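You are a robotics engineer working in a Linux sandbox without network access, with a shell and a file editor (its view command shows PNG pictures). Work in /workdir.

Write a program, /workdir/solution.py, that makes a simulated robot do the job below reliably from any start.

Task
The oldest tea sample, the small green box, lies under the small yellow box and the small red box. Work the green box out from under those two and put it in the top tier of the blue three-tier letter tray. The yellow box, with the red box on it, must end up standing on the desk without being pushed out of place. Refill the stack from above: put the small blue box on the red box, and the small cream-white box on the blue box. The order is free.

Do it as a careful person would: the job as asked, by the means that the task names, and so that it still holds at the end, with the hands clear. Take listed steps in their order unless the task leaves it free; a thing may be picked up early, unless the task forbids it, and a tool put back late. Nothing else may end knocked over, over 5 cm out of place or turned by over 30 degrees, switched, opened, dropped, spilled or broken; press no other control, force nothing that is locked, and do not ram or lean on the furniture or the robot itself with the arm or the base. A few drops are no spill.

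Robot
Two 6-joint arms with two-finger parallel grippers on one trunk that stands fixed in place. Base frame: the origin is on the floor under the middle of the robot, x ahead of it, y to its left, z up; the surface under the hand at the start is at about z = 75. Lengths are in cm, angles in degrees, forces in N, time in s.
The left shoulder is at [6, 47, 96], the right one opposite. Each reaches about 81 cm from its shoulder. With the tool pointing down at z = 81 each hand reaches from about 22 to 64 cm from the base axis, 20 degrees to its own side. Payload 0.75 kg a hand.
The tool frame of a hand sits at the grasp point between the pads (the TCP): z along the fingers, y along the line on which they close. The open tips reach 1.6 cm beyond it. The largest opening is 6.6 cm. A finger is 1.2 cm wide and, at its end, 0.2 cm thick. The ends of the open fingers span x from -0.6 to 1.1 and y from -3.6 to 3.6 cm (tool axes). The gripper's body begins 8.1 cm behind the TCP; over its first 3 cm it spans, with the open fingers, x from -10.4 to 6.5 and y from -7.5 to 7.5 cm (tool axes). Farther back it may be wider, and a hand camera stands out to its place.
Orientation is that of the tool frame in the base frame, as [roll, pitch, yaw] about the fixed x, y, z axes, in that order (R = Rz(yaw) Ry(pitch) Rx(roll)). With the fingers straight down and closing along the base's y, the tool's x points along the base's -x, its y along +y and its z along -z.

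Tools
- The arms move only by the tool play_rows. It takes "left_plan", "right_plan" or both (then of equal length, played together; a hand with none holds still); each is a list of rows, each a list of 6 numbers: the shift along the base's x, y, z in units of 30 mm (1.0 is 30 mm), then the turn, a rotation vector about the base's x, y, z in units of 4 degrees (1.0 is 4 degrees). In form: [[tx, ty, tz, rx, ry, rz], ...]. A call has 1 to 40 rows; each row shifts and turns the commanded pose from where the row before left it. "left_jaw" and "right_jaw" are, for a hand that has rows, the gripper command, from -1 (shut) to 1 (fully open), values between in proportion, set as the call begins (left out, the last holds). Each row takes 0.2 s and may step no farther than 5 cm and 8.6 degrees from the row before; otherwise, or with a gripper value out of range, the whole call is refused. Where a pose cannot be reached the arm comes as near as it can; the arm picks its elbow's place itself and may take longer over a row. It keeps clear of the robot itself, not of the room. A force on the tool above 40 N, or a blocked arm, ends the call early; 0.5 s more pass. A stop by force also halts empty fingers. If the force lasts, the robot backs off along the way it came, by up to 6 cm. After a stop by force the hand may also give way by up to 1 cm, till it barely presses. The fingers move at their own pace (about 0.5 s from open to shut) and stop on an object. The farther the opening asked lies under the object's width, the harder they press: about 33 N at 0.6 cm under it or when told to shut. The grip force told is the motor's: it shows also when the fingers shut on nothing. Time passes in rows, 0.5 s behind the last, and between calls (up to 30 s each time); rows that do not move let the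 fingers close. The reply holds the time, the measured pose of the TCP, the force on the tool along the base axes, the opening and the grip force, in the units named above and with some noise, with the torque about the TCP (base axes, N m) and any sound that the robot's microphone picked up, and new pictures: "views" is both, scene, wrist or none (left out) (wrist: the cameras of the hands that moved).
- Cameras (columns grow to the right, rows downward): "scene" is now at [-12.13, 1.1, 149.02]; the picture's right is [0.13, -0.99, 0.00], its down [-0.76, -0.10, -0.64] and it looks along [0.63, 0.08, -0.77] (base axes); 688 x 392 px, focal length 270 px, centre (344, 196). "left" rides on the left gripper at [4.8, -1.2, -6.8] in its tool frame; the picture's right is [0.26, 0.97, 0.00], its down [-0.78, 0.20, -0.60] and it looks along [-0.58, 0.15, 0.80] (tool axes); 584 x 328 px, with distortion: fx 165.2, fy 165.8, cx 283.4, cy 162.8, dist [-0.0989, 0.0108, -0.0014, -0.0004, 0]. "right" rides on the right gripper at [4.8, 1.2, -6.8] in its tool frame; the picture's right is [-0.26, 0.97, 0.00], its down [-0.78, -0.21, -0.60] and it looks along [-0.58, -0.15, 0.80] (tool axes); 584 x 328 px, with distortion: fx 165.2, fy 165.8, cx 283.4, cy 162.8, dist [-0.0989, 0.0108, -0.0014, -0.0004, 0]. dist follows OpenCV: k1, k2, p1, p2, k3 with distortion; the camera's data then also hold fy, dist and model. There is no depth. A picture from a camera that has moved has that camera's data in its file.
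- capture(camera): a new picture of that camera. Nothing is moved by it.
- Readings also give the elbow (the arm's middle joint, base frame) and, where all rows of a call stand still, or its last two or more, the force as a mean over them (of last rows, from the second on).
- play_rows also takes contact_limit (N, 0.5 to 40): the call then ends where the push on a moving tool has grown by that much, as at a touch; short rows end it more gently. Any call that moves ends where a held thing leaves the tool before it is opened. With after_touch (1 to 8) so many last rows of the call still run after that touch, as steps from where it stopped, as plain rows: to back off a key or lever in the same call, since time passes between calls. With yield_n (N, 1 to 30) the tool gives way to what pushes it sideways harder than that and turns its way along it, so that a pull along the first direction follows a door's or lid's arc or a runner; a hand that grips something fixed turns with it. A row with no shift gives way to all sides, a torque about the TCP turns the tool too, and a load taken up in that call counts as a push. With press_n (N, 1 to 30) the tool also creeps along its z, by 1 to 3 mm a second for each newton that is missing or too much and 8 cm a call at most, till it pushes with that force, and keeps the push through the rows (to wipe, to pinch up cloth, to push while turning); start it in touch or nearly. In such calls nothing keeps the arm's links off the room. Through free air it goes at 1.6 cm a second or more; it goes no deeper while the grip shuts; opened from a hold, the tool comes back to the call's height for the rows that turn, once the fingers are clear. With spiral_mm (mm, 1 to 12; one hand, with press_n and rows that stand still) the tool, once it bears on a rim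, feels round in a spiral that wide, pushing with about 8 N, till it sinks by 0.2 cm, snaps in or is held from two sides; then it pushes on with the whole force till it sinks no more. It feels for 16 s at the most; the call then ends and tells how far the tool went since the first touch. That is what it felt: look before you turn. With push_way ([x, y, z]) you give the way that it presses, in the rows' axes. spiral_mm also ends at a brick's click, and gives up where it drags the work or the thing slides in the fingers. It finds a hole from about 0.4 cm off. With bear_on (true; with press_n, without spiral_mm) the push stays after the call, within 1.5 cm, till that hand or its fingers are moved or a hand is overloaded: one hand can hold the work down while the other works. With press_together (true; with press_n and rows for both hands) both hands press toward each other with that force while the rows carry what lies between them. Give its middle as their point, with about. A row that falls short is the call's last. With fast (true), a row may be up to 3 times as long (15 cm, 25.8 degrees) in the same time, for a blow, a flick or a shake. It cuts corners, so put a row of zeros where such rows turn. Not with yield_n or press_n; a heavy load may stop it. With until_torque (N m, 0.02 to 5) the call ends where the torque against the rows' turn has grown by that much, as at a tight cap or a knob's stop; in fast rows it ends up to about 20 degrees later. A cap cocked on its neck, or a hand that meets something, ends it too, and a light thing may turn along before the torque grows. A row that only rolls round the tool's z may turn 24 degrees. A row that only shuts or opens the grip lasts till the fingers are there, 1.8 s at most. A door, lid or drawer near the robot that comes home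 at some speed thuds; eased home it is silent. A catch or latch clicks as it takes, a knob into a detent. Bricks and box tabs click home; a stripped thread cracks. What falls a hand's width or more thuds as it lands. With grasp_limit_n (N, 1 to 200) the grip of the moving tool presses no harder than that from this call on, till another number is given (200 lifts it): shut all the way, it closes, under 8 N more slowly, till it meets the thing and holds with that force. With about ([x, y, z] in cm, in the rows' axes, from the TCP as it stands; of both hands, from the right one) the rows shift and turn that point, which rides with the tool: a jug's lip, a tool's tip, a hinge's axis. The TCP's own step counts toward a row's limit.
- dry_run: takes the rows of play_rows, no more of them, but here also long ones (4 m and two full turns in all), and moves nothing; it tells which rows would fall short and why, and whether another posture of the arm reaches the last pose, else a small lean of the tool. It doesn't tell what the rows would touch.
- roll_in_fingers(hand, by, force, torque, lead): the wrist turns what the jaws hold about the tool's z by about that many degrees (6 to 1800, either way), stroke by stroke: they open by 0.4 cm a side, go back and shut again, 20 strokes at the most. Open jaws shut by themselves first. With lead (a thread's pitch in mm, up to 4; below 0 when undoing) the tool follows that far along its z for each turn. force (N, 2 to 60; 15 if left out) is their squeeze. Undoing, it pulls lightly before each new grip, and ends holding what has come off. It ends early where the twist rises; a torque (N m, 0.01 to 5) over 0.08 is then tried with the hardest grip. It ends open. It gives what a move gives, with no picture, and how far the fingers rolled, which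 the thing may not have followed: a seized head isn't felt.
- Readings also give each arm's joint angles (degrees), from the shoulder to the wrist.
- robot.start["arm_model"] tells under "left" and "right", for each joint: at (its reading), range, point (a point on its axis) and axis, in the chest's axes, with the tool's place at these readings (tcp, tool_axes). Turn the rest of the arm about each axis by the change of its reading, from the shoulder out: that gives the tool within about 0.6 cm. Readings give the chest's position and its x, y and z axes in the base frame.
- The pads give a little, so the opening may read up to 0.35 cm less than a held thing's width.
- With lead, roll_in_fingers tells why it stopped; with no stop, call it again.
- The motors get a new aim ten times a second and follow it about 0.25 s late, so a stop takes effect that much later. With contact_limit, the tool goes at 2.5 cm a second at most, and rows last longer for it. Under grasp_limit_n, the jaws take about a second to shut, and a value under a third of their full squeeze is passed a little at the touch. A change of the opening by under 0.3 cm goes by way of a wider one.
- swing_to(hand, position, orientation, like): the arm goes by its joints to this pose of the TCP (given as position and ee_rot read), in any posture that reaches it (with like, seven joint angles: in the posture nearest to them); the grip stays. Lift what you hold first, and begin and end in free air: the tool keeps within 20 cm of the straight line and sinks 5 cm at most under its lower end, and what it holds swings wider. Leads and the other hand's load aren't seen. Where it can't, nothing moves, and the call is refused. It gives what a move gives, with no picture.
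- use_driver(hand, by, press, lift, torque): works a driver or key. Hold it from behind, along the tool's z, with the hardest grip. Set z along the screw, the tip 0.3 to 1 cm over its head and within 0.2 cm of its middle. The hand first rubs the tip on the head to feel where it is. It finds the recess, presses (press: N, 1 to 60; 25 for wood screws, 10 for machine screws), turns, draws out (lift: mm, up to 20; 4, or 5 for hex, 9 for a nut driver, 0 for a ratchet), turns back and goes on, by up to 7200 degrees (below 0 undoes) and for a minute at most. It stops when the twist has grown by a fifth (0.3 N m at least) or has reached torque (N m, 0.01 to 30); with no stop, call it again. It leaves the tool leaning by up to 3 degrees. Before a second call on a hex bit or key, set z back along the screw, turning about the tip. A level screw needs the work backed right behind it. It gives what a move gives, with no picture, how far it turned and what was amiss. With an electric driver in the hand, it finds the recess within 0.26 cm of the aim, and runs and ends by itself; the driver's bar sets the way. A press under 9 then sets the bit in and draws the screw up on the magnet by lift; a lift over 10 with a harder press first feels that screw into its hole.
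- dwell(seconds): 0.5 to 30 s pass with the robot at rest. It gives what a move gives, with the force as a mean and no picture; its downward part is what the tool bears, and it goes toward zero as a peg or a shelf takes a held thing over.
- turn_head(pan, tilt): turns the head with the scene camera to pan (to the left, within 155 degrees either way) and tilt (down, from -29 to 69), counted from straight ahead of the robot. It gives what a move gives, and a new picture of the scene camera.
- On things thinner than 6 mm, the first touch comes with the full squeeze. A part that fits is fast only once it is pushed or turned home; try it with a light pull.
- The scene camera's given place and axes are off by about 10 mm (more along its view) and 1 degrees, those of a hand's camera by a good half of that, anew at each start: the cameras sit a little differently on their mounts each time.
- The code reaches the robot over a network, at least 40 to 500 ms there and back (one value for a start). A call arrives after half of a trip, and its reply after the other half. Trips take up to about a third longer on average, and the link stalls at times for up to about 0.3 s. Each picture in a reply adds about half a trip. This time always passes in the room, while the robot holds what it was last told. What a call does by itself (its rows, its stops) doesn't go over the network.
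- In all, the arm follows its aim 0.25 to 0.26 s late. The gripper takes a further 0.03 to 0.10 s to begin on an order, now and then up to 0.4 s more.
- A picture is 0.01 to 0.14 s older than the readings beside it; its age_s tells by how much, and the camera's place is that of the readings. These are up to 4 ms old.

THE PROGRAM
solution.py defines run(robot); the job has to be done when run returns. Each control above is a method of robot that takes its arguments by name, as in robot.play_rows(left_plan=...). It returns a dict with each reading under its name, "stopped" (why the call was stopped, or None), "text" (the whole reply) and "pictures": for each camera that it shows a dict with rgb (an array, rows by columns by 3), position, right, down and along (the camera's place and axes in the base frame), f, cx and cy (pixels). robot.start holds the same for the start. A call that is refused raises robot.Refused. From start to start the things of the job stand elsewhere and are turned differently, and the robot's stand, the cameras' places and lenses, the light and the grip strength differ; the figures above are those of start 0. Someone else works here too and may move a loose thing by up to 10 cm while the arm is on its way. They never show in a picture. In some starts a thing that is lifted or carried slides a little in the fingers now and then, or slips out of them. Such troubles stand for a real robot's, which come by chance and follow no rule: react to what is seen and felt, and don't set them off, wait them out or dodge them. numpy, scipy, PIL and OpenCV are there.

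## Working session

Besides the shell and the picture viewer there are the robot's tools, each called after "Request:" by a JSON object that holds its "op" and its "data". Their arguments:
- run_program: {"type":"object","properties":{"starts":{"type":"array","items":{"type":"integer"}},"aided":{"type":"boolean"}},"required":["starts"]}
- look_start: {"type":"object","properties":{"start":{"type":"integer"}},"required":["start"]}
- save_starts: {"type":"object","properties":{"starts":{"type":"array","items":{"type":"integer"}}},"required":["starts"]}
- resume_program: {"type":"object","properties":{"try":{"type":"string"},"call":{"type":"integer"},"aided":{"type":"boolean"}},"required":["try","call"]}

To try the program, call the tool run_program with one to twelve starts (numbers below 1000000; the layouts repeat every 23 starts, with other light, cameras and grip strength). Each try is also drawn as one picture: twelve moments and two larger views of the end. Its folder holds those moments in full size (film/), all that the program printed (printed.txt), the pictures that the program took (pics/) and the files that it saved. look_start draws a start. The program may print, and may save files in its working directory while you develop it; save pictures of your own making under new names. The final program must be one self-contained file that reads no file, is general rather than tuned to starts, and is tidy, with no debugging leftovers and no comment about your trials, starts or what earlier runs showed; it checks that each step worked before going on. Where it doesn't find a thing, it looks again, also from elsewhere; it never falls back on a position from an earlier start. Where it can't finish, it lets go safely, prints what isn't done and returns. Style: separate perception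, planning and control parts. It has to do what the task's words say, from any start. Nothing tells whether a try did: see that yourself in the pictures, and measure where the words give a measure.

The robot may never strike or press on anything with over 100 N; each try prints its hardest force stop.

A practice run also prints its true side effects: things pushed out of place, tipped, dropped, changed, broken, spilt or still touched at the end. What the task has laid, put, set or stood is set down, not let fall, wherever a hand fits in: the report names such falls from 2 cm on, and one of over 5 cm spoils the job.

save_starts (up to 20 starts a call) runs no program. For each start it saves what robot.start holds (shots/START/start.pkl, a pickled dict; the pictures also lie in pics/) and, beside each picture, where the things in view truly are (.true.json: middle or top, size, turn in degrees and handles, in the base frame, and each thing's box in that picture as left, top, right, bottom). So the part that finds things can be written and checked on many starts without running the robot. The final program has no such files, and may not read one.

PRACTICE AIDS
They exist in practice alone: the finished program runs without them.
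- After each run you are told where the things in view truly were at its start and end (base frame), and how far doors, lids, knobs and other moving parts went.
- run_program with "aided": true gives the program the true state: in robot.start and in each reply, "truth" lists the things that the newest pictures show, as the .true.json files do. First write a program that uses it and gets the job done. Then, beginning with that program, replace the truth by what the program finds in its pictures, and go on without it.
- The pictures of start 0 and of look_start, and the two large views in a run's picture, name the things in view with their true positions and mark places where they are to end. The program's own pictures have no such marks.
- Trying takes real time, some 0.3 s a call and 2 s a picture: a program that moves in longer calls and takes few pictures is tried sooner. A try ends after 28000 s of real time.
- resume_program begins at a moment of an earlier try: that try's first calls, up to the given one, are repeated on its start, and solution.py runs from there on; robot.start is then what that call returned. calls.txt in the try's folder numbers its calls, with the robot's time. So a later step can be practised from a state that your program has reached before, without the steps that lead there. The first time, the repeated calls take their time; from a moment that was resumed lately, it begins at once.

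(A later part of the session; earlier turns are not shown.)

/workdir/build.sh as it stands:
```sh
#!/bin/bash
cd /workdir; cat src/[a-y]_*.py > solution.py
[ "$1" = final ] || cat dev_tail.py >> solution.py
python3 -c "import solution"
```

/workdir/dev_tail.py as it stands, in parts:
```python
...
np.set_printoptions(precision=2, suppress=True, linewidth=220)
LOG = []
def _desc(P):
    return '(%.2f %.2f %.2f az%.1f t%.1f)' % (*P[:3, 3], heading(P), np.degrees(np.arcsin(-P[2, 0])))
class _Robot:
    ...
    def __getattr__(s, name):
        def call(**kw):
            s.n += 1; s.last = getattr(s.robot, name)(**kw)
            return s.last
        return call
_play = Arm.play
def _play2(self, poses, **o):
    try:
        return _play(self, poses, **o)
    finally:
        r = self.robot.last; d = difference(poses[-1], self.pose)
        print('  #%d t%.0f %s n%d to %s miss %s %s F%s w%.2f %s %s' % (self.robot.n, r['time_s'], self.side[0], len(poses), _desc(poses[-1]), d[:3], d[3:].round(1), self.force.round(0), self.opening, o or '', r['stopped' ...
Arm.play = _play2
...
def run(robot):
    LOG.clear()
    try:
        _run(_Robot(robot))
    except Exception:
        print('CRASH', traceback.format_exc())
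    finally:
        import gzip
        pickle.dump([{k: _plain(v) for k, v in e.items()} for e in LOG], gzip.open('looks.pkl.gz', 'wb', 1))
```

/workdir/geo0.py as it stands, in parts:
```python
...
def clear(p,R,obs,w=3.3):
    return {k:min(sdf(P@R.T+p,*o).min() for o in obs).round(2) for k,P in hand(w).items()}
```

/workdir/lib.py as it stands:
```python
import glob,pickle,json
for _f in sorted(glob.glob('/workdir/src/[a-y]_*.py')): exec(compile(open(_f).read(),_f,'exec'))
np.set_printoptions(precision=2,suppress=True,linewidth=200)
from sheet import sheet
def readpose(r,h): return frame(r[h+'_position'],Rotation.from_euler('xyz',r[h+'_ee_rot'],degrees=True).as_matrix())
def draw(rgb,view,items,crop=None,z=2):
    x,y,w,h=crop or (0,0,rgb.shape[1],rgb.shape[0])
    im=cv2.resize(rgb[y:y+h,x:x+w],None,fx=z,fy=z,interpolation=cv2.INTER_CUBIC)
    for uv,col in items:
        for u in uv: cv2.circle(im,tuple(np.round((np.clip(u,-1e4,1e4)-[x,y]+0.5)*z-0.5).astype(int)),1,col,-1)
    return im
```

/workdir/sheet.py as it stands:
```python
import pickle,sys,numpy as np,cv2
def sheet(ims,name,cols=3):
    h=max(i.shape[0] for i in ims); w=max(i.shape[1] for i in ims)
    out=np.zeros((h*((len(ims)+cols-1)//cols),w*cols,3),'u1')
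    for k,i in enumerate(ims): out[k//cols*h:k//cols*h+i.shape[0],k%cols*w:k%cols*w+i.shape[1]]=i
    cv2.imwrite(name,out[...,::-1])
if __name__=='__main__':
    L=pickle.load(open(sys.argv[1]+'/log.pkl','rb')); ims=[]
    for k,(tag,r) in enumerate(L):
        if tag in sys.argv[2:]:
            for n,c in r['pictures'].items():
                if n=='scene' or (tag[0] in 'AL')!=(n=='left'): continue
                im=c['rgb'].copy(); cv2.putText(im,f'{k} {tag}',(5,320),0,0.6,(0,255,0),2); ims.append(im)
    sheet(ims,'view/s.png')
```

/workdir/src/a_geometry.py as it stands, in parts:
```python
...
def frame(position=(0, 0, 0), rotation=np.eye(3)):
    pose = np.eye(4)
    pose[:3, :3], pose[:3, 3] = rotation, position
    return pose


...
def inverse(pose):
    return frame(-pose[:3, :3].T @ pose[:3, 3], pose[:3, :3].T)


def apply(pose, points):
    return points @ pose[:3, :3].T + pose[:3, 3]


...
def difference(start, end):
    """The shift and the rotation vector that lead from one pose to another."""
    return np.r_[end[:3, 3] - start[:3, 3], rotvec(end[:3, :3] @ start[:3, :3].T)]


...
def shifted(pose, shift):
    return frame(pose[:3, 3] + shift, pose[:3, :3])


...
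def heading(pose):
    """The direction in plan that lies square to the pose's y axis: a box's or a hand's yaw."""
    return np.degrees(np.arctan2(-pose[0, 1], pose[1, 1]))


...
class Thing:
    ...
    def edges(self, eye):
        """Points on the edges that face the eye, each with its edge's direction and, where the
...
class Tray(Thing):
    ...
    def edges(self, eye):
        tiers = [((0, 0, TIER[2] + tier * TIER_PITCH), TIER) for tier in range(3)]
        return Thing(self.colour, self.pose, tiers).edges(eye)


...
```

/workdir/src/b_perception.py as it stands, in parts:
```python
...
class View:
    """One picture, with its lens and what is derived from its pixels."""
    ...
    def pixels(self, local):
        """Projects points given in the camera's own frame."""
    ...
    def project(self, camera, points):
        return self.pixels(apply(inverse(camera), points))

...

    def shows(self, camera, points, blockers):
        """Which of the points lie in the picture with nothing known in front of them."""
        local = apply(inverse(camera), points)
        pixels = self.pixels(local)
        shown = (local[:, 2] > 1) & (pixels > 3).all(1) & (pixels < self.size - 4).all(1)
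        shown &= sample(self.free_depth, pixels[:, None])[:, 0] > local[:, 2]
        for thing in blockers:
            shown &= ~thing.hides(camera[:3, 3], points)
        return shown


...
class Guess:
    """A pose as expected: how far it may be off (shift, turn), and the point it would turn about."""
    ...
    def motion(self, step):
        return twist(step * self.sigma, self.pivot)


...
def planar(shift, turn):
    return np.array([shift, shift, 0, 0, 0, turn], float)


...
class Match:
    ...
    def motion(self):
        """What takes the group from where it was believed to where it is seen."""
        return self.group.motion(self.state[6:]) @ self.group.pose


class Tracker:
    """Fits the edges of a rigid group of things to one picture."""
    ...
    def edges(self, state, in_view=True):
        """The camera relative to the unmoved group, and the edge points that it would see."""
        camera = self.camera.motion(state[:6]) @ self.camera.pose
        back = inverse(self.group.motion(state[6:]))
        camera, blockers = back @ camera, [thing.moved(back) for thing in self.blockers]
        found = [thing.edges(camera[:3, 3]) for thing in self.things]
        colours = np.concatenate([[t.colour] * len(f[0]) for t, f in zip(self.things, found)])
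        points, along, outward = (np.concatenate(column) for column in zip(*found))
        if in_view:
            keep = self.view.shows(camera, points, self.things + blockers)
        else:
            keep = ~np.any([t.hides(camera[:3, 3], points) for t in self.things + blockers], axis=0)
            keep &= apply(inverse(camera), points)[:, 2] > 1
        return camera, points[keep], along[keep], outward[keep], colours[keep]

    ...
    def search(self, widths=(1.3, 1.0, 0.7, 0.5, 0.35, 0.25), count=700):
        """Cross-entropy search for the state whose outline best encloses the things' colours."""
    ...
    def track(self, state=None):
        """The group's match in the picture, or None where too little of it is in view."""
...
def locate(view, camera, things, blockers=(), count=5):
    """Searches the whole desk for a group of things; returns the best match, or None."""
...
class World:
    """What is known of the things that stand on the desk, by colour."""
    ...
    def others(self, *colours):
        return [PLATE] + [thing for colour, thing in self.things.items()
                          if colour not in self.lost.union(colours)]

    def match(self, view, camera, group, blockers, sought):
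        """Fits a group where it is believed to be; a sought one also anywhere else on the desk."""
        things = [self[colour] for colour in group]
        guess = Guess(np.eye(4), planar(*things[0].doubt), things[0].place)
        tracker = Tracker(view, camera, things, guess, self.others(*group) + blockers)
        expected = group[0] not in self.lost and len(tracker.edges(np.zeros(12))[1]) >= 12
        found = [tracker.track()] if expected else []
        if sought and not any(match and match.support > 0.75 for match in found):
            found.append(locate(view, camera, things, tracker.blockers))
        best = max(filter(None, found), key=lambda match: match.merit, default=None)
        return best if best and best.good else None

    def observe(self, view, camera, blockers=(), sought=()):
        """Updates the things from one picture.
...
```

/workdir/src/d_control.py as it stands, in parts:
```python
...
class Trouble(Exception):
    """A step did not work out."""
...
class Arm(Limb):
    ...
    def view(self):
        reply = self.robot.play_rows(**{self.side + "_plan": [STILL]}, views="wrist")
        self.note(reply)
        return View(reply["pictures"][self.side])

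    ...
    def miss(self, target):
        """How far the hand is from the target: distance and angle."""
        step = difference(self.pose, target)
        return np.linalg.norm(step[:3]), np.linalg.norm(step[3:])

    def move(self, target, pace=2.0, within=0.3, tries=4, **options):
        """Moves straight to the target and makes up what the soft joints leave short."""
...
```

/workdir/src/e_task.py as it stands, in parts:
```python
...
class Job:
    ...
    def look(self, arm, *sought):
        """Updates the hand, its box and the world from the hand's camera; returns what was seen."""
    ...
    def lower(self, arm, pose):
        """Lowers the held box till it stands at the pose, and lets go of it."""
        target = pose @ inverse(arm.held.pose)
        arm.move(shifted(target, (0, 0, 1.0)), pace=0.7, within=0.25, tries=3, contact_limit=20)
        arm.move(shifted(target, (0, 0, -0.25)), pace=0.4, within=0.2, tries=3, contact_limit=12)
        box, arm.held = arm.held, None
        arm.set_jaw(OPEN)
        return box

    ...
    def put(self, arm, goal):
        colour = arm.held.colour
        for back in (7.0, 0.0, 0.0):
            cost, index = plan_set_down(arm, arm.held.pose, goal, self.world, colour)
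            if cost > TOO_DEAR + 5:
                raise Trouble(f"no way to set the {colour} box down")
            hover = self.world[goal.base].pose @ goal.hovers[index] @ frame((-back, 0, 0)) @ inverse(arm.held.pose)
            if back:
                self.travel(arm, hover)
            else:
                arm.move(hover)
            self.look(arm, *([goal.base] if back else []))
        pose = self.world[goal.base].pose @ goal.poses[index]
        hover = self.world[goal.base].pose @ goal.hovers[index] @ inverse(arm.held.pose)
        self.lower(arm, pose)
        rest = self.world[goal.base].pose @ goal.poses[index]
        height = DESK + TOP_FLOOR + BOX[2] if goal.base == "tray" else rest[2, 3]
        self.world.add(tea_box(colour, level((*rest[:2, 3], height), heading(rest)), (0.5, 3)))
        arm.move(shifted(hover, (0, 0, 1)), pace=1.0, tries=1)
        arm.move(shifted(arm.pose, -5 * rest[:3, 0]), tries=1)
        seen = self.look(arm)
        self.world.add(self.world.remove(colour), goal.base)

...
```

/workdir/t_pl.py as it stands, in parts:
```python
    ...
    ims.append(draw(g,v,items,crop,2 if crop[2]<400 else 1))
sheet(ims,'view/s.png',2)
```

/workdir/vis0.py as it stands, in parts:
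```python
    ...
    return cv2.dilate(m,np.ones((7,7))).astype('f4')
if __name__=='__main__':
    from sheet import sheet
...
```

View /workdir/runs/008_start4/film.png

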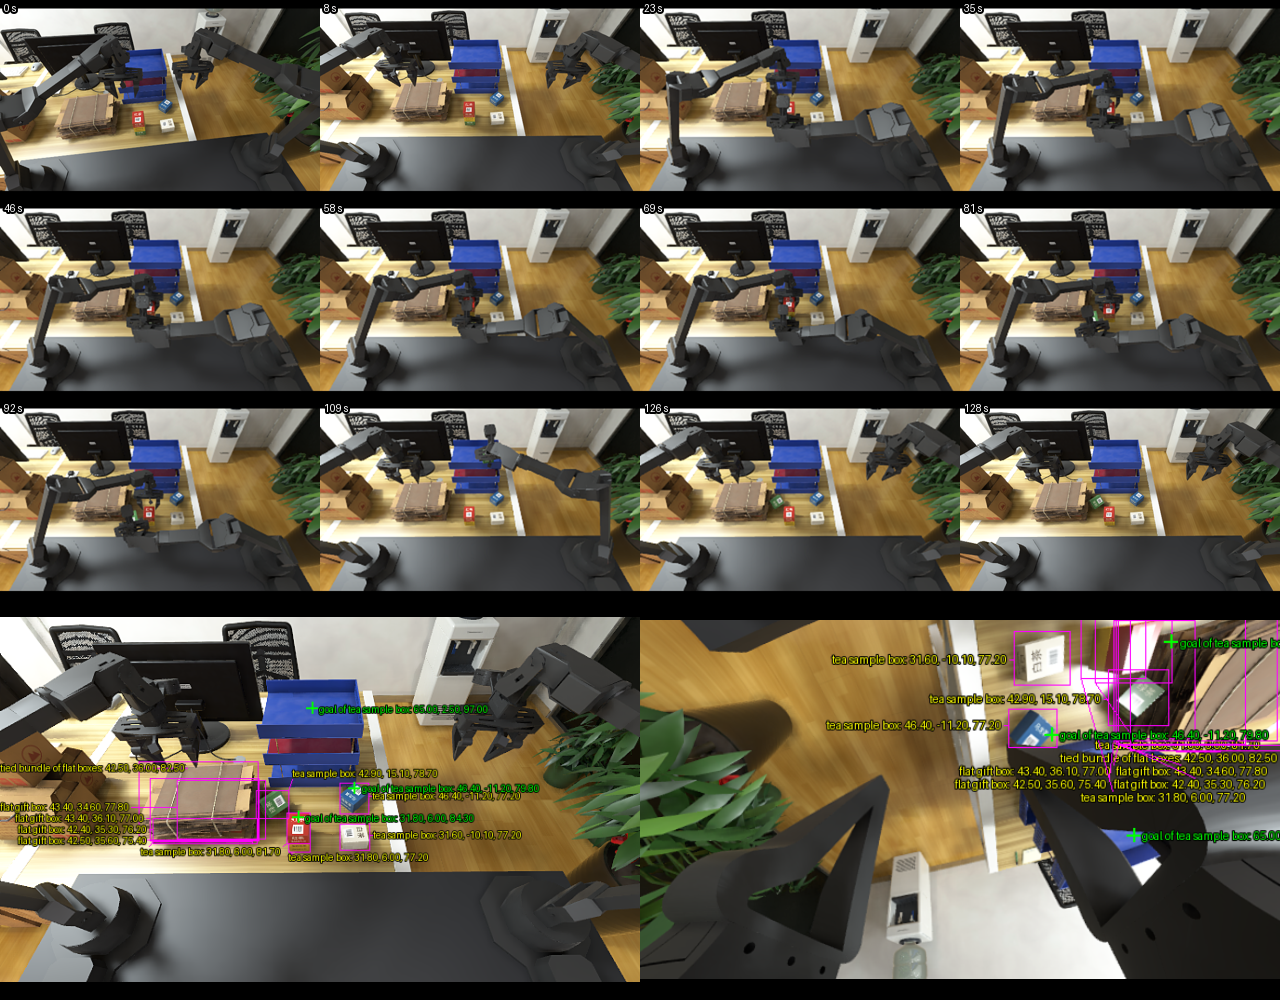

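```bash
cd /workdir && sed -n 7,95p runs/008_start4/printed.txt | cut -c1-210 | sed "s/{'contact_limit': /{/"
cat > show.py <<'E'
from lib import *
import gzip,sys
def unplain(x):
    if isinstance(x,list): return [unplain(v) for v in x]
    if isinstance(x,tuple) and x and isinstance(x[0],str):
        if x[0]=='World':
            W=World(); W.things={k:unplain(v) for k,v in x[1].items()}; W.groups=x[2]; W.lost=x[3]; return W
        if x[0]=='Thing': return globals()[x[1]](*x[2:])
        if x[0]=='Guess': return Guess(*x[1:])
    return x
def load(run):
    run=glob.glob(f'runs/{run}*')[0]
    return [{k:unplain(v) for k,v in e.items()} for e in pickle.load(gzip.open(run+'/looks.pkl.gz'))]
def viewof(e):
    v=View(e['picture']); v.free_depth=e['depth'].astype('f4'); return v
def overlay(e,W,motion,seen,label='',z=1):
    v=viewof(e); C=motion@e['camera'].pose; items=[]
    for th in W.others()[1:]:
        p=th.edges(C[:3,3])[0]; p=p[v.shows(C,p,W.others())]
        if len(p): items.append((v.project(C,p),(0,255,0) if th.colour in seen else (255,0,255)))
    for th in e['held']: items.append((v.project(C,th.edges(C[:3,3])[0]),(0,255,255)))
    im=draw(e['picture']['rgb'],v,items,None,z)[:328*z,:584*z].copy(); cv2.putText(im,label,(5,320*z),0,0.6,(0,255,0),2); return im
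if __name__=='__main__':
    L=load(sys.argv[1]); ks=[int(a) for a in sys.argv[2:]] or range(len(L))
    sheet([overlay(L[k],L[k]['after'],L[k]['motion'],L[k]['seen'],f'{k} #{L[k]["n"]}') for k in ks],'view/s.png',3 if len(ks)>4 else 2)
E
python3 show.py 008 1 2 3 4 5 6 7 8 9 10 11 12
```

```text
LOOK 0 #3 [ 0.62  0.02  0.85  0.24 -0.23 -0.24] green[s0.70 n72 31.7 6.1 -180] blue[s0.98 n43 46.2 -10.9 134] white[s0.87 n39 31.3 -9.9 94] tray[s0.93 n164 65.0 2.8 180] cpu 4.6
  #4 t15 r n11 to (34.00 -9.00 101.00 az-0.0 t-5.0) miss [-0.31 -0.55  0.16] [ 0.2 -1.   0.1] F[-10. -14.  -4.] w6.59  
LOOK 1 #5 [-0.22  0.05  0.37  3.1   2.24  0.14] green[s0.96 n91 32.0 6.0 -180] blue[s0.86 n40 46.4 -11.1 135] white[s1.00 n36 31.6 -10.0 94] tray[s0.96 n67 65.3 2.6 -180] cpu 0.6
> extract
  #6 t20 r n12 to (23.13 5.98 94.74 az0.1 t50.0) miss [ 0.16  0.09 -0.21] [-0.3  0.2  0.7] F[  1. -11.   2.] w6.59  
  #7 t23 l n12 to (33.80 6.01 96.95 az0.1 t-10.0) miss [-0.23  0.37  0.45] [-0.6 -1.1  0.2] F[-14.  20.  -7.] w6.59  
> line_up left yellow Grasp(flip=0, tilt=-10, back=-1.8, up=1.7, lean=0) 
  #8 t24 l n1 to (33.80 6.01 96.95 az0.1 t-10.0) miss [-0.05 -0.08  0.03] [0.2 0.1 0. ] F[-10.  14.  -3.] w6.59  
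LOOK 2 #9 [ 0.14  0.71  0.8  -2.38  5.46 -2.42] green[s1.00 n36 32.0 5.8 1] white[s1.00 n47 31.6 -10.1 95] tray[s0.99 n68 64.9 2.5 -180] cpu 0.5
  #10 t27 l n3 to (33.82 5.80 93.45 az0.9 t-10.0) miss [ 0.08 -0.04  0.2 ] [-0.1  0.  -0.1] F[ 3. -4.  6.] w6.59  
LOOK 3 #11 [-0.07  0.01 -0.08  0.67  0.16  0.35] green[s1.00 n36 32.0 5.8 0] white[s1.00 n49 31.6 -10.2 95] tray[s0.96 n49 65.0 2.4 -180] cpu 0.5
  #12 t30 l n2 to (33.85 5.81 90.95 az0.5 t-10.0) miss [ 0.06 -0.06  0.18] [-0.  -0.3  0.1] F[ 2. -4.  6.] w6.59  
  #13 t31 l n1 to (33.85 5.81 90.95 az0.5 t-10.0) miss [ 0.05 -0.01 -0.03] [-0.  -0.3  0.1] F[ 2. -4.  6.] w6.59  
LOOK 4 #14 [ 0.08 -0.01 -0.    0.05  0.01 -0.13] green[s0.97 n35 32.1 5.9 -0] white[s1.00 n50 31.5 -10.1 94] tray[s0.92 n47 65.1 2.2 180] cpu 0.5
> close_in left yellow Grasp(flip=0, tilt=-10, back=-1.8, up=1.7, lean=0) 
  #15 t34 l n3 to (33.95 5.88 89.07 az-0.2 t-10.0) miss [-0.11  0.03 -0.05] [-0.   0.4 -0.5] F[ 2. -4.  6.] w6.59 {20} 
  #16 t35 l n3 to (33.95 5.88 87.20 az-0.2 t-10.0) miss [ 0.01 -0.02  0.01] [-0.2  0.2 -0.1] F[ 3. -4.  6.] w6.59 {20} 
  #17 t37 l n3 to (33.95 5.88 85.32 az-0.2 t-10.0) miss [ 0.17 -0.01  0.03] [-0.  -0.2  0.3] F[ 3. -3.  6.] w6.59 {20} 
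  #18 t38 l n3 to (33.95 5.88 83.45 az-0.2 t-10.0) miss [ 0.02  0.25 -0.27] [ 0.2 -0.1  0.3] F[-4.  7.  2.] w6.59 {20} 
  #19 t40 l n1 to (33.95 5.88 83.45 az-0.2 t-10.0) miss [-0.19  0.13 -0.31] [ 0.4 -0.  -0.1] F[-9. 14.  0.] w6.59 {20} 
  #20 t41 l n1 to (33.95 5.88 83.45 az-0.2 t-10.0) miss [-0.14  0.05 -0.13] [ 0.4 -0.  -0.1] F[-10.  15.  -1.] w6.59 {20} 
  #21 jaw l 0.0 -> w5.76 moved [-0.07 -0.14  0.13 -0.21  0.29 -0.08] F[-8. 10.  2.]
  #22 t44 l n3 to (33.74 5.79 84.75 az-0.4 t-10.2) miss [-0.08  0.13 -1.01] [ 0.6  0.5 -0.1] F[-8. 11. -3.] w5.76  
  #23 t45 l n3 to (33.74 5.79 84.75 az-0.4 t-10.2) miss [-0.08  0.14 -0.7 ] [ 1.   0.6 -0.1] F[-3.  2. -8.] w5.76  
  #24 t46 l n2 to (33.74 5.79 84.75 az-0.4 t-10.2) miss [ 0.01 -0.05 -0.22] [ 0.2  0.3 -0.2] F[ 10. -16.  -5.] w5.76  
  #25 t47 l n1 to (33.74 5.79 84.75 az-0.4 t-10.2) miss [ 0.15 -0.08  0.06] [-0.2 -0.1  0.2] F[ 14. -20.  -5.] w5.76  
  #26 t49 l n4 to (36.04 5.77 84.75 az-0.4 t-10.2) miss [-0.11 -0.23  1.71] [-1.8 -1.3  0.3] F[-15.  18.  -2.] w5.76  
  #27 t50 l n3 to (36.04 5.77 84.75 az-0.4 t-10.2) miss [0.12 0.05 0.13] [ 0.1 -0.3 -0.3] F[-14.  19.  -0.] w5.76  
  #28 t52 r n4 to (28.16 5.90 88.90 az-0.2 t50.0) miss [-0.27  0.01  0.24] [-0.   0.   0.1] F[-0.  1.  5.] w6.59  
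  #29 t53 r n1 to (28.16 5.90 88.90 az-0.2 t50.0) miss [-0.04 -0.01  0.02] [-0.   0.   0.1] F[-0.  2.  4.] w6.59  
> line_up right green Grasp(flip=0, tilt=50, back=2.6, up=1.75, lean=8) 
  #30 t54 r n1 to (28.43 5.90 86.97 az-0.2 t50.0) miss [-0.01  0.02  0.04] [ 0.4 -0.1  0. ] F[-0.  2.  6.] w6.59  
LOOK 5 #31 [ 0.29 -0.62 -1.17 -2.44  0.65 -4.21] green[s0.95 n20 32.0 6.0 -1] blue[s0.86 n27 46.5 -11.3 136] white[s0.96 n48 31.5 -10.2 94] tray[s0.70 n21 65.1 2.4 -179] yellow[s0.89 n40 34.5 6.0 0] cpu 0.6
  #32 t57 r n1 to (28.74 6.09 84.00 az-1.4 t50.0) miss [ 0.06 -0.02  0.  ] [-0.1 -0.  -0.3] F[-1.  2.  5.] w6.59  
LOOK 6 #33 [ 0.07 -0.06 -0.01  0.14 -0.04 -0.13] green[s0.80 n24 32.1 6.0 -1] blue[s1.00 n20 46.4 -11.3 135] white[s0.92 n46 31.5 -10.1 94] tray[s0.76 n16 65.0 2.7 -178] yellow[s0.82 n47 34.5 6.0 -0] cpu 0.7
  #34 t59 r n1 to (29.03 6.06 82.02 az-1.3 t50.0) miss [-0.08 -0.01 -0.03] [-0.1 -0.2  0. ] F[-1. -1.  6.] w6.59  
LOOK 7 #35 [ 0.01 -0.02  0.06  0.19 -0.04 -0.12] green[s0.76 n38 32.0 6.1 -0] blue[s1.00 n12 46.4 -11.3 135] white[s0.85 n33 31.5 -10.2 94] tray[s0.89 n25 65.1 2.5 -180] yellow[s0.76 n42 34.5 6.0 0] cpu 0.7
> close_in right green Grasp(flip=0, tilt=50, back=2.6, up=1.75, lean=8) 
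  #36 t62 r n3 to (29.17 6.09 80.51 az-0.4 t50.0) miss [0.16 0.14 0.18] [0.1 0.1 0. ] F[-0.  3.  6.] w6.59 {20} 
  #37 t64 r n3 to (29.38 6.09 79.00 az-0.4 t50.0) miss [ 0.02 -0.12 -0.05] [-0.   0.1 -0. ] F[ 0. -0.  5.] w6.59 {20} 
  #38 jaw r 0.0 -> w5.76 moved [ 0.03  0.04 -0.02 -0.06 -0.2   0.12] F[-2. -8.  6.]
  #39 t66 r n1 to (29.43 6.01 79.28 az-0.3 t50.1) miss [ 0.01  0.   -0.35] [0. 0. 0.] F[ 0. -1.  2.] w5.76  
  #40 t68 r n1 to (29.43 6.01 79.28 az-0.3 t50.1) miss [ 0.01 -0.01 -0.34] [-0.1 -0.   0.1] F[2. 3. 0.] w5.76  
  #41 t69 r n4 to (29.43 8.51 79.28 az-0.3 t50.1) miss [ 0.19 -0.23  0.29] [0.2 0.2 0. ] F[ -2. -23.   6.] w5.76  
  #42 t70 r n1 to (29.43 8.51 79.28 az-0.3 t50.1) miss [ 0.    0.01 -0.01] [-0.1  0.1 -0.1] F[ -2. -24.   6.] w5.76  
  #43 t72 r n7 to (29.43 11.01 79.28 az8.7 t50.1) miss [-0.35 -0.06 -0.08] [-0.3  0.4 -0.5] F[ -5. -22.   7.] w5.76  
  #44 t73 r n1 to (29.43 11.01 79.28 az8.7 t50.1) miss [ 0.03  0.13 -0.14] [ 0.2 -0.2  0.4] F[-2. -4.  5.] w5.76  
  #45 t75 r n4 to (29.43 13.81 79.28 az13.8 t50.1) miss [-0.06  0.06  0.16] [ 0.1 -0.2  0.3] F[-2. -6.  5.] w5.76  
  #46 t77 r n3 to (28.37 13.87 83.44 az14.0 t50.3) miss [ 0.32 -0.46 -2.72] [-2.1  0.3  0. ] F[ 2. 12. -7.] w5.76  
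  #47 t78 r n4 to (23.69 13.41 86.72 az14.1 t49.5) miss [-0.03  0.26 -0.19] [-0.6 -0.2  0. ] F[ 1.  2. -9.] w5.76  
  #48 t80 l n5 to (33.74 5.79 82.95 az-0.4 t-10.2) miss [ 0.21  0.31 -1.22] [1.1 0.7 0.1] F[ 11. -15.  -2.] w5.76  
  #49 t81 l n2 to (33.74 5.79 82.95 az-0.4 t-10.2) miss [-0.02  0.03 -0.61] [ 0.7  0.4 -0.1] F[ 13. -18.  -6.] w5.76  
> lower left 
  #50 t83 l n4 to (33.74 5.79 79.95 az-0.4 t-10.2) miss [ 0.09 -0.24  1.44] [-1.2 -0.7  0.1] F[  7. -10.   0.] w5.76 {20} 
  #51 t84 l n3 to (33.74 5.79 79.95 az-0.4 t-10.2) miss [ 0.03 -0.1   0.62] [-0.9 -0.4  0.2] F[-5.  7.  4.] w5.76 {20} 
  #52 t86 l n1 to (33.74 5.79 79.95 az-0.4 t-10.2) miss [-0.05  0.18 -0.18] [ 0.3  0.1 -0.1] F[-11.  17.   2.] w5.76 {20} 
  #53 t87 l n3 to (33.74 5.79 78.70 az-0.4 t-10.2) miss [-0.01  0.09  0.12] [ 0.3  0.1 -0.1] F[-5.  8.  5.] w5.76 {12} 
  #54 jaw l 6.6 -> w6.59 moved [ 0.01 -0.04 -0.01 -0.1  -0.1   0.11] F[-5.  8.  5.]
  #55 t92 l n10 to (33.74 5.85 88.81 az-0.4 t-10.2) miss [-0.33  0.15 -2.21] [ 1.7  1.5 -0.2] F[ -1.   1. -10.] w6.59  
LOOK 8 #56 [ 0.02 -0.08  0.04 -0.18 -0.04  0.44] white[s1.00 n50 31.6 -10.2 94] tray[s0.78 n36 65.1 2.2 180] yellow[s1.00 n36 32.0 6.1 1] cpu 0.5
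  #57 t96 l n13 to (32.00 31.00 107.00 az-0.0 t0.0) miss [ 0.77 -1.14  1.79] [-1.9 -0.8 -0.4] F[11. -9.  6.] w6.59  
> put right 
  #58 t103 r n22 to (53.79 -8.55 107.53 az30.0 t50.1) miss [0.19 1.04 0.71] [ 1.6  3.  -0.1] F[18. 16.  5.] w5.76  
   held green [ 0.18  0.01  0.3  -0.49  3.39 -0.35]
LOOK 9 #59 [ 0.08 -0.07  1.56  5.53 -0.87 -0.02] tray[s0.73 n22 51.3 -2.3 88] cpu 0.6
  #60 t106 r n6 to (52.46 -4.81 107.70 az7.9 t53.5) miss [-0.34 -0.54  2.06] [ 0.1 -1.9  0.4] F[-12. -18.  -6.] w5.76  
  #61 t108 r n2 to (52.46 -4.81 107.70 az7.9 t53.5) miss [-0.1   0.1   0.08] [ 0.1 -0.3  0.2] F[-13. -19.  -7.] w5.76  
   held green [-0.01 -0.    0.02 -0.36  0.02 -0.08]
LOOK 10 #62 [ 0.   -0.11 -0.22 -1.48  2.15  0.23] tray[s0.74 n25 51.3 -1.8 88] cpu 0.1
  #63 t110 r n3 to (49.68 0.37 107.71 az17.4 t53.5) miss [ 0.2  -0.2  -0.09] [ 0.   0.1 -0.4] F[2. 1. 3.] w5.76  
   held green [-0.    0.01  0.    0.01  0.05  0.03]
LOOK 11 #64 [-0.2  -0.2  -0.21  1.23  0.05 -1.09] tray[s0.64 n21 51.6 -1.4 89] cpu 0.1
> lower right 
  #65 t114 r n8 to (50.00 0.67 102.10 az17.9 t53.6) miss [-0.09  0.01  4.19] [ 1.9 -1.8 -0.1] F[-4. -7. -4.] w5.76 {20} stopped in row 7 (right hand): the force on the tool changed by as much a
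  #66 t116 r n14 to (50.00 0.67 100.85 az17.9 t53.6) miss [-0.23 -0.01  5.58] [ 1.9 -1.6 -0.1] F[ -9. -15.  -7.] w5.76 {12} stopped in row 4 (right hand): the force on the tool changed by as mu
  #67 jaw r 6.6 -> w6.59 moved [ 0.01  0.    0.01 -0.1  -0.05 -0.07] F[-3. -4. -1.]
  #68 t119 r n3 to (50.00 0.67 108.70 az17.9 t53.6) miss [-0.27 -0.08  0.59] [ 0.4 -0.1  0. ] F[-14. -22.  -7.] w6.59  
  #69 t120 r n3 to (45.00 -1.03 109.29 az18.0 t53.8) miss [ 0.58  0.29 -2.04] [-1.9  1.1 -0.4] F[12. 21.  4.] w6.59  
LOOK 12 #70 [-2.47  0.26 -0.47 -2.81  1.7  -1.64] tray[s0.68 n37 54.6 -1.8 90] cpu 0.2
> pick blue 
TROUBLE pick no way to take the blue box
no way to take the blue box
> pick blue 
TROUBLE pick no way to take the blue box
no way to take the blue box
> pick blue 
TROUBLE pick no way to take the blue box
no way to take the blue box
> pick white 
```

View /workdir/view/s.png

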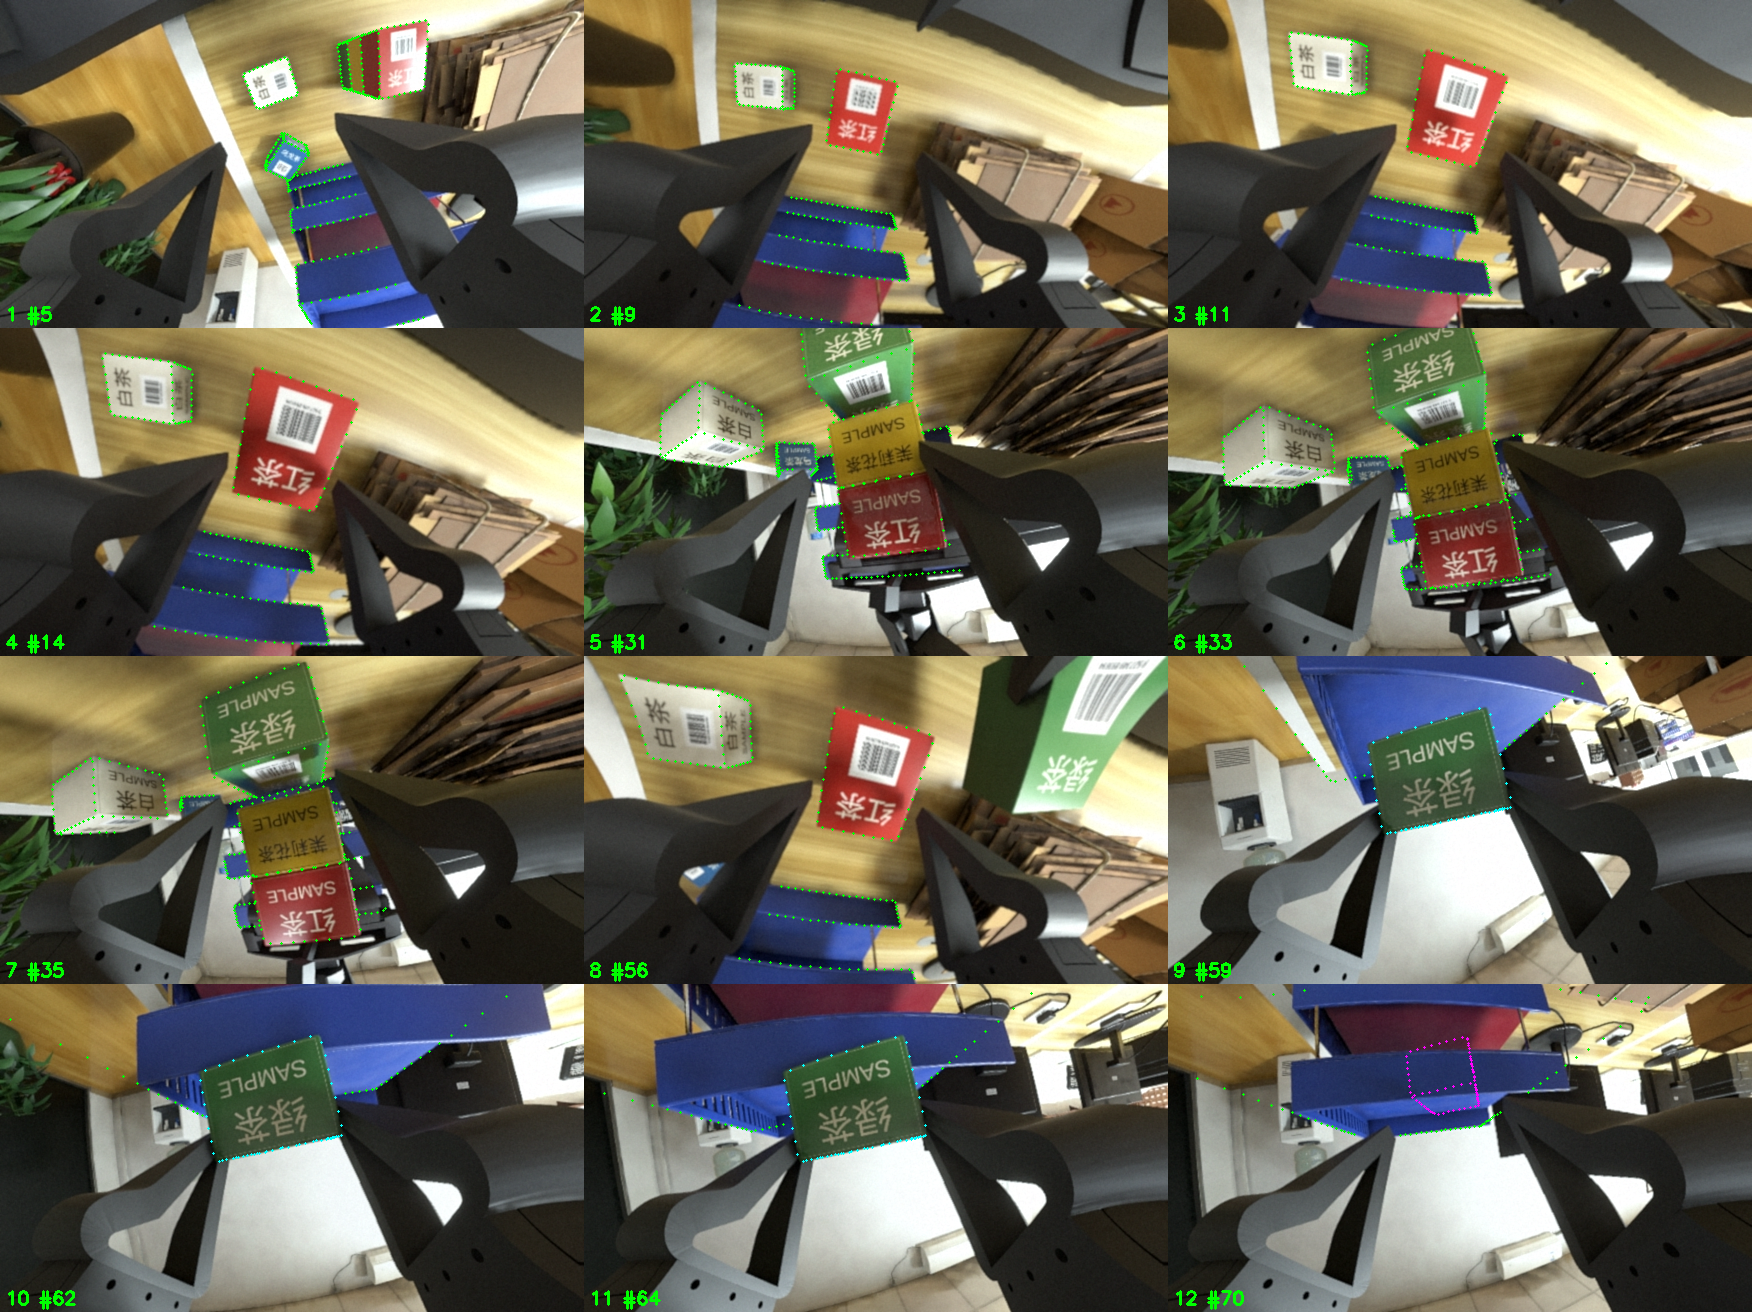

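```bash
cd /workdir && cat > t_re.py <<'E'
from show import *
import copy
L=load(sys.argv[1]); ims=[]
for k in map(int,sys.argv[3:]):
    e=L[k]; v=viewof(e); W=copy.deepcopy(e['before'])
    for g in W.groups:
        things=[W[c] for c in g]; t=Tracker(v,e['camera'],things,Guess(np.eye(4),planar(*things[0].doubt),things[0].place),W.others(*g)+list(e['blockers']))
        n=len(t.edges(np.zeros(12))[1])
        if n>=12:
            st,sc=t.search(); m=t.track(st); print(k,g,n,round(sc,2),m and (round(m.support,2),round(m.seen),m.state))
    seen,mo,d=W.observe(v,e['camera'],e['blockers'],e['sought'] if sys.argv[2]=='s' else ())
    print(k,e['camera'].sigma,difference(frame(e['camera'].pivot),mo@frame(e['camera'].pivot)),{c:(W[c].place,round(heading(W[c].pose))) for c in seen})
    ims+=[overlay(e,e['before'],np.eye(4),[],f'{k} before'),overlay(e,W,mo,seen,f'{k}')]
sheet(ims,'view/s.png',2)
E
python3 t_re.py 008 n 9; head -c 600 runs/008_start4/calls.txt
```

```text
9 ['tray'] 79 0.09 (np.float64(0.6), 28, array([ 0.63,  0.04, -0.46,  0.51, -0.18,  0.1 , -0.57, -0.03,  0.  ,  0.  ,  0.  , -0.46]))
9 [0.7 0.7 0.7 3.  3.  3. ] [ 0.43  0.03 -0.29  1.58 -0.69  0.34] {'tray': (array([64.71,  2.2 , 75.  ]), 179)}
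1 3.5 s play_rows
2 6.4 s play_rows
3 7.6 s turn_head
4 15.3 s play_rows
5 16.1 s play_rows
6 20.1 s play_rows
7 23.3 s play_rows
8 24.4 s play_rows
9 25.3 s play_rows
10 27.2 s play_rows
11 28.1 s play_rows
12 29.9 s play_rows
13 30.9 s play_rows
14 31.7 s play_rows
15 33.8 s play_rows
16 35.4 s play_rows
17 36.9 s play_rows
18 38.5 s play_rows
19 39.6 s play_rows
20 40.6 s play_rows
21 42.3 s play_rows
22 43.7 s play_rows
23 45.1 s play_rows
24 46.3 s play_rows
25 47.4 s play_rows
26 49.0 s play_rows
27 50.4 s play_rows
28 52.0 s play_rows
29 53.1 s play_rows
30 54.1 s play_rows
31 55.0 s pl
```

View /workdir/view/s.png

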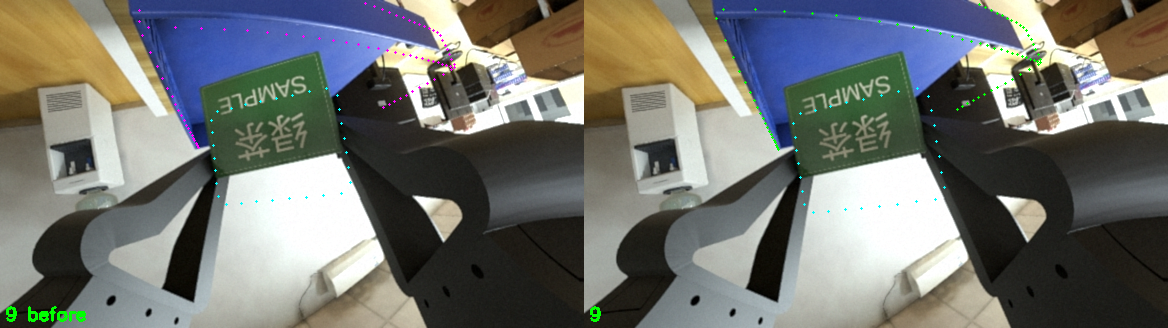

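```bash
cd /workdir && python3 - <<'E'
p='src/b_perception.py'; s=open(p).read()
s=s.replace('''        if sought and not any(match and match.support > 0.75 for match in found):
            found.append(locate(view, camera, things, tracker.blockers))
        best = max(filter(None, found), key=lambda match: match.merit, default=None)
        return best if best and best.good else None
''','''        if sought and not (near and near.good and near.support > 0.75):
            far = locate(view, camera, things, tracker.blockers)
            if far and far.good and not (near and near.good and far.merit < 1.5 * near.merit):
                return far
        return near if near and near.good else None
''').replace("found = [tracker.track()] if expected else []","near = tracker.track() if expected else None")
s=s.replace('''            keep &= apply(inverse(camera), points)[:, 2] > 1
''','''            local = apply(inverse(camera), points)
            keep &= (local[:, 2] > 1) & (abs(self.view.pixels(local) - self.view.size / 2)
                                         < self.view.size / 2 + 30).all(1)
''')
open(p,'w').write(s)
p='src/e_task.py'; s=open(p).read()
s=s.replace("for back in (7.0, 0.0, 0.0):","for back in (15.0, 6.0, 0.0) if goal.base == 'tray' else (7.0, 0.0):")
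s=s.replace("self.look(arm, *([goal.base] if back else []))","self.look(arm)")
s=s.replace('''        box, arm.held = arm.held, None
''','''        if arm.miss(target)[0] > 1.5:
            arm.move(shifted(arm.pose, (0, 0, 3)))
            raise Trouble("blocked")
        box, arm.held = arm.held, None
''')
open(p,'w').write(s)
p='dev_tail.py'; s=open(p).read()
s=s.replace("            return s.last\n","            CALLS.append((name, kw, {k: v for k, v in s.last.items() if k not in ('pictures',)}))\n            return s.last\n")
s=s.replace("LOG = []\n","LOG = []; CALLS = []\n").replace("    LOG.clear()\n","    LOG.clear(); CALLS[:] = [('start', {}, {k: v for k, v in robot.start.items() if k != 'pictures'})]\n")
s=s.replace("        import gzip\n","        import gzip\n        pickle.dump(CALLS, open('calls.pkl', 'wb'))\n")
# keep the console reply short: full trace goes to a file
s=s.replace("LOG = []; CALLS = []\n","""LOG = []; CALLS = []
import builtins
def print(*a):
    with open('trace.txt', 'a') as f: builtins.print(*a, file=f)
    if not str(a[0]).startswith(('  ', 'LOOK', '>')): builtins.print(*a)
""")
s=s.replace("o or '', r['stopped'] or ''","list(o.values()) or '', (r['stopped'] or '')[:75]")
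open(p,'w').write(s)
E
./build.sh
```

```text
(no output)
```

Request:
{"op": "run_program", "data": {"starts": [4,2]}}

```text
start 4: the program ran to its end; ended at 60 s after 35 calls; force stops 0; side effects: sample a2 is still touched; picture: runs/009_start4/film.png
truly, at the start (base frame, cm): tea sample box middle [32.0, 5.8, 77.2], turned -90.0 degrees; out-tray stack upper tier top [65.0, 2.5, 97.0], turned -90.0 degrees; tea sample box middle [46.4, -11.2, 77.2], turned 45.0 degrees; tea sample box middle [32.0, 5.8, 86.2], turned -90.0 degrees; tea sample box middle [31.6, -10.1, 77.2], turned -176.0 degrees; tea sample box middle [32.0, 5.8, 81.7], turned -90.0 degrees; tied bundle of flat boxes middle [42.5, 36.0, 82.5], turned -86.0 degrees; red ledger middle [65.0, 3.0, 87.4], turned -90.0 degrees; out-tray stack middle [65.0, 2.5, 88.3], turned -90.0 degrees; flat gift box middle [43.4, 34.6, 77.8], turned -94.0 degrees
truly, at the end (base frame, cm): tea sample box middle [31.7, 6.0, 77.2], turned -90.0 degrees; out-tray stack upper tier top [65.0, 2.5, 97.0], turned -90.0 degrees; tea sample box middle [46.4, -11.2, 77.2], turned 45.0 degrees; tea sample box middle [34.1, 5.7, 87.2], turned -89.0 degrees; tea sample box middle [31.6, -10.1, 77.2], turned -176.0 degrees; tea sample box middle [34.5, 5.7, 82.8], turned -89.0 degrees; red ledger middle [65.0, 3.0, 87.4], turned -90.0 degrees; out-tray stack middle [65.0, 2.5, 88.3], turned -90.0 degrees; flat gift box middle [43.4, 34.6, 77.8], turned -94.0 degrees; tied bundle of flat boxes middle [42.5, 36.0, 82.5], turned -86.0 degrees; flat gift box middle [42.4, 35.3, 76.2], turned -90.0 degrees; flat gift box middle [42.5, 35.6, 75.4], turned -90.0 degrees; flat gift box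 middle [43.4, 36.1, 77.0], turned -87.0 degrees
TROUBLE line_up the green box has moved
CRASH Traceback (most recent call last):
  File "solution.py", line 1232, in run
    _run(_Robot(robot))
    ~~~~^^^^^^^^^^^^^^^
  File "solution.py", line 1151, in run
    Job(robot).work()
    ~~~~~~~~~~~~~~~^^
  File "solution.py", line 1210, in g
    return f(self, *a, **k)
  File "solution.py", line 1136, in work
    self.extract()
    ~~~~~~~~~~~~^^
  File "solution.py", line 1210, in g
    return f(self, *a, **k)
  File "solution.py", line 1077, in extract
    self.line_up(puller, "green", PULL, (entry + 5, entry + 2, entry))
    ~~~~~~~~~~~~^^^^^^^^^^^^^^^^^^^^^^^^^^^^^^^^^^^^^^^^^^^^^^^^^^^^^^
  File "solution.py", line 1210, in g
    return f(self, *a, **k)
  File "solution.py", line 1021, in line_up
    raise Trouble(f"the {colour} box has moved")
<run_path>.Trouble: the green box has moved

start 2: the program ran to its end; ended at 39 s after 19 calls; force stops 0; side effects: none; picture: runs/009_start2/film.png
truly, at the start (base frame, cm): tea sample box middle [32.0, 0.8, 77.2], turned -90.0 degrees; out-tray stack upper tier top [65.0, -2.5, 97.0], turned -90.0 degrees; tea sample box middle [29.0, -11.6, 77.2], turned 169.0 degrees; tea sample box middle [32.0, 0.8, 86.2], turned -90.0 degrees; tea sample box middle [31.7, -22.3, 77.3], turned -159.0 degrees; tea sample box middle [32.0, 0.8, 81.7], turned -90.0 degrees; tied bundle of flat boxes middle [42.5, 31.0, 82.5], turned -86.0 degrees; red ledger middle [65.0, -2.0, 87.4], turned -90.0 degrees; flat gift box middle [43.4, 29.6, 77.8], turned -94.0 degrees; out-tray stack middle [65.0, -2.5, 88.3], turned -90.0 degrees; flat gift box middle [42.4, 30.3, 76.2], turned -90.0 degrees; flat gift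 box middle [43.4, 31.1, 77.0], turned -87.0 degrees
truly, at the end (base frame, cm): tea sample box middle [32.0, 0.8, 77.2], turned -90.0 degrees; out-tray stack upper tier top [65.0, -2.5, 97.0], turned -90.0 degrees; tea sample box middle [29.0, -11.6, 77.2], turned 169.0 degrees; tea sample box middle [32.0, 0.8, 86.2], turned -90.0 degrees; tea sample box middle [31.7, -22.3, 77.3], turned -159.0 degrees; tea sample box middle [32.0, 0.8, 81.7], turned -90.0 degrees; red ledger middle [65.0, -2.0, 87.4], turned -90.0 degrees; out-tray stack middle [65.0, -2.5, 88.3], turned -90.0 degrees; tied bundle of flat boxes middle [42.5, 31.0, 82.5], turned -86.0 degrees; flat gift box middle [43.4, 29.6, 77.8], turned -94.0 degrees; flat gift box middle [42.4, 30.3, 76.2], turned -90.0 degrees; flat gift box middle [43.4, 31.1, 77.0], turned -87.0 degrees; flat gift box middle [42.5, 30.6, 75.4], turned -90.0 degrees
TROUBLE close_in a finger met the yellow box: None
CRASH Traceback (most recent call last):
  File "solution.py", line 1232, in run
    _run(_Robot(robot))
    ~~~~^^^^^^^^^^^^^^^
  File "solution.py", line 1151, in run
    Job(robot).work()
    ~~~~~~~~~~~~~~~^^
  File "solution.py", line 1210, in g
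    return f(self, *a, **k)
  File "solution.py", line 1136, in work
    self.extract()
    ~~~~~~~~~~~~^^
  File "solution.py", line 1210, in g
    return f(self, *a, **k)
  File "solution.py", line 1067, in extract
    self.close_in(holder, "yellow", HOLD, entry)
    ~~~~~~~~~~~~~^^^^^^^^^^^^^^^^^^^^^^^^^^^^^^^
  File "solution.py", line 1210, in g
    return f(self, *a, **k)
  File "solution.py", line 1034, in close_in
    raise Trouble(f"a finger met the {colour} box: {stopped}")
<run_path>.Trouble: a finger met the yellow box: None
```

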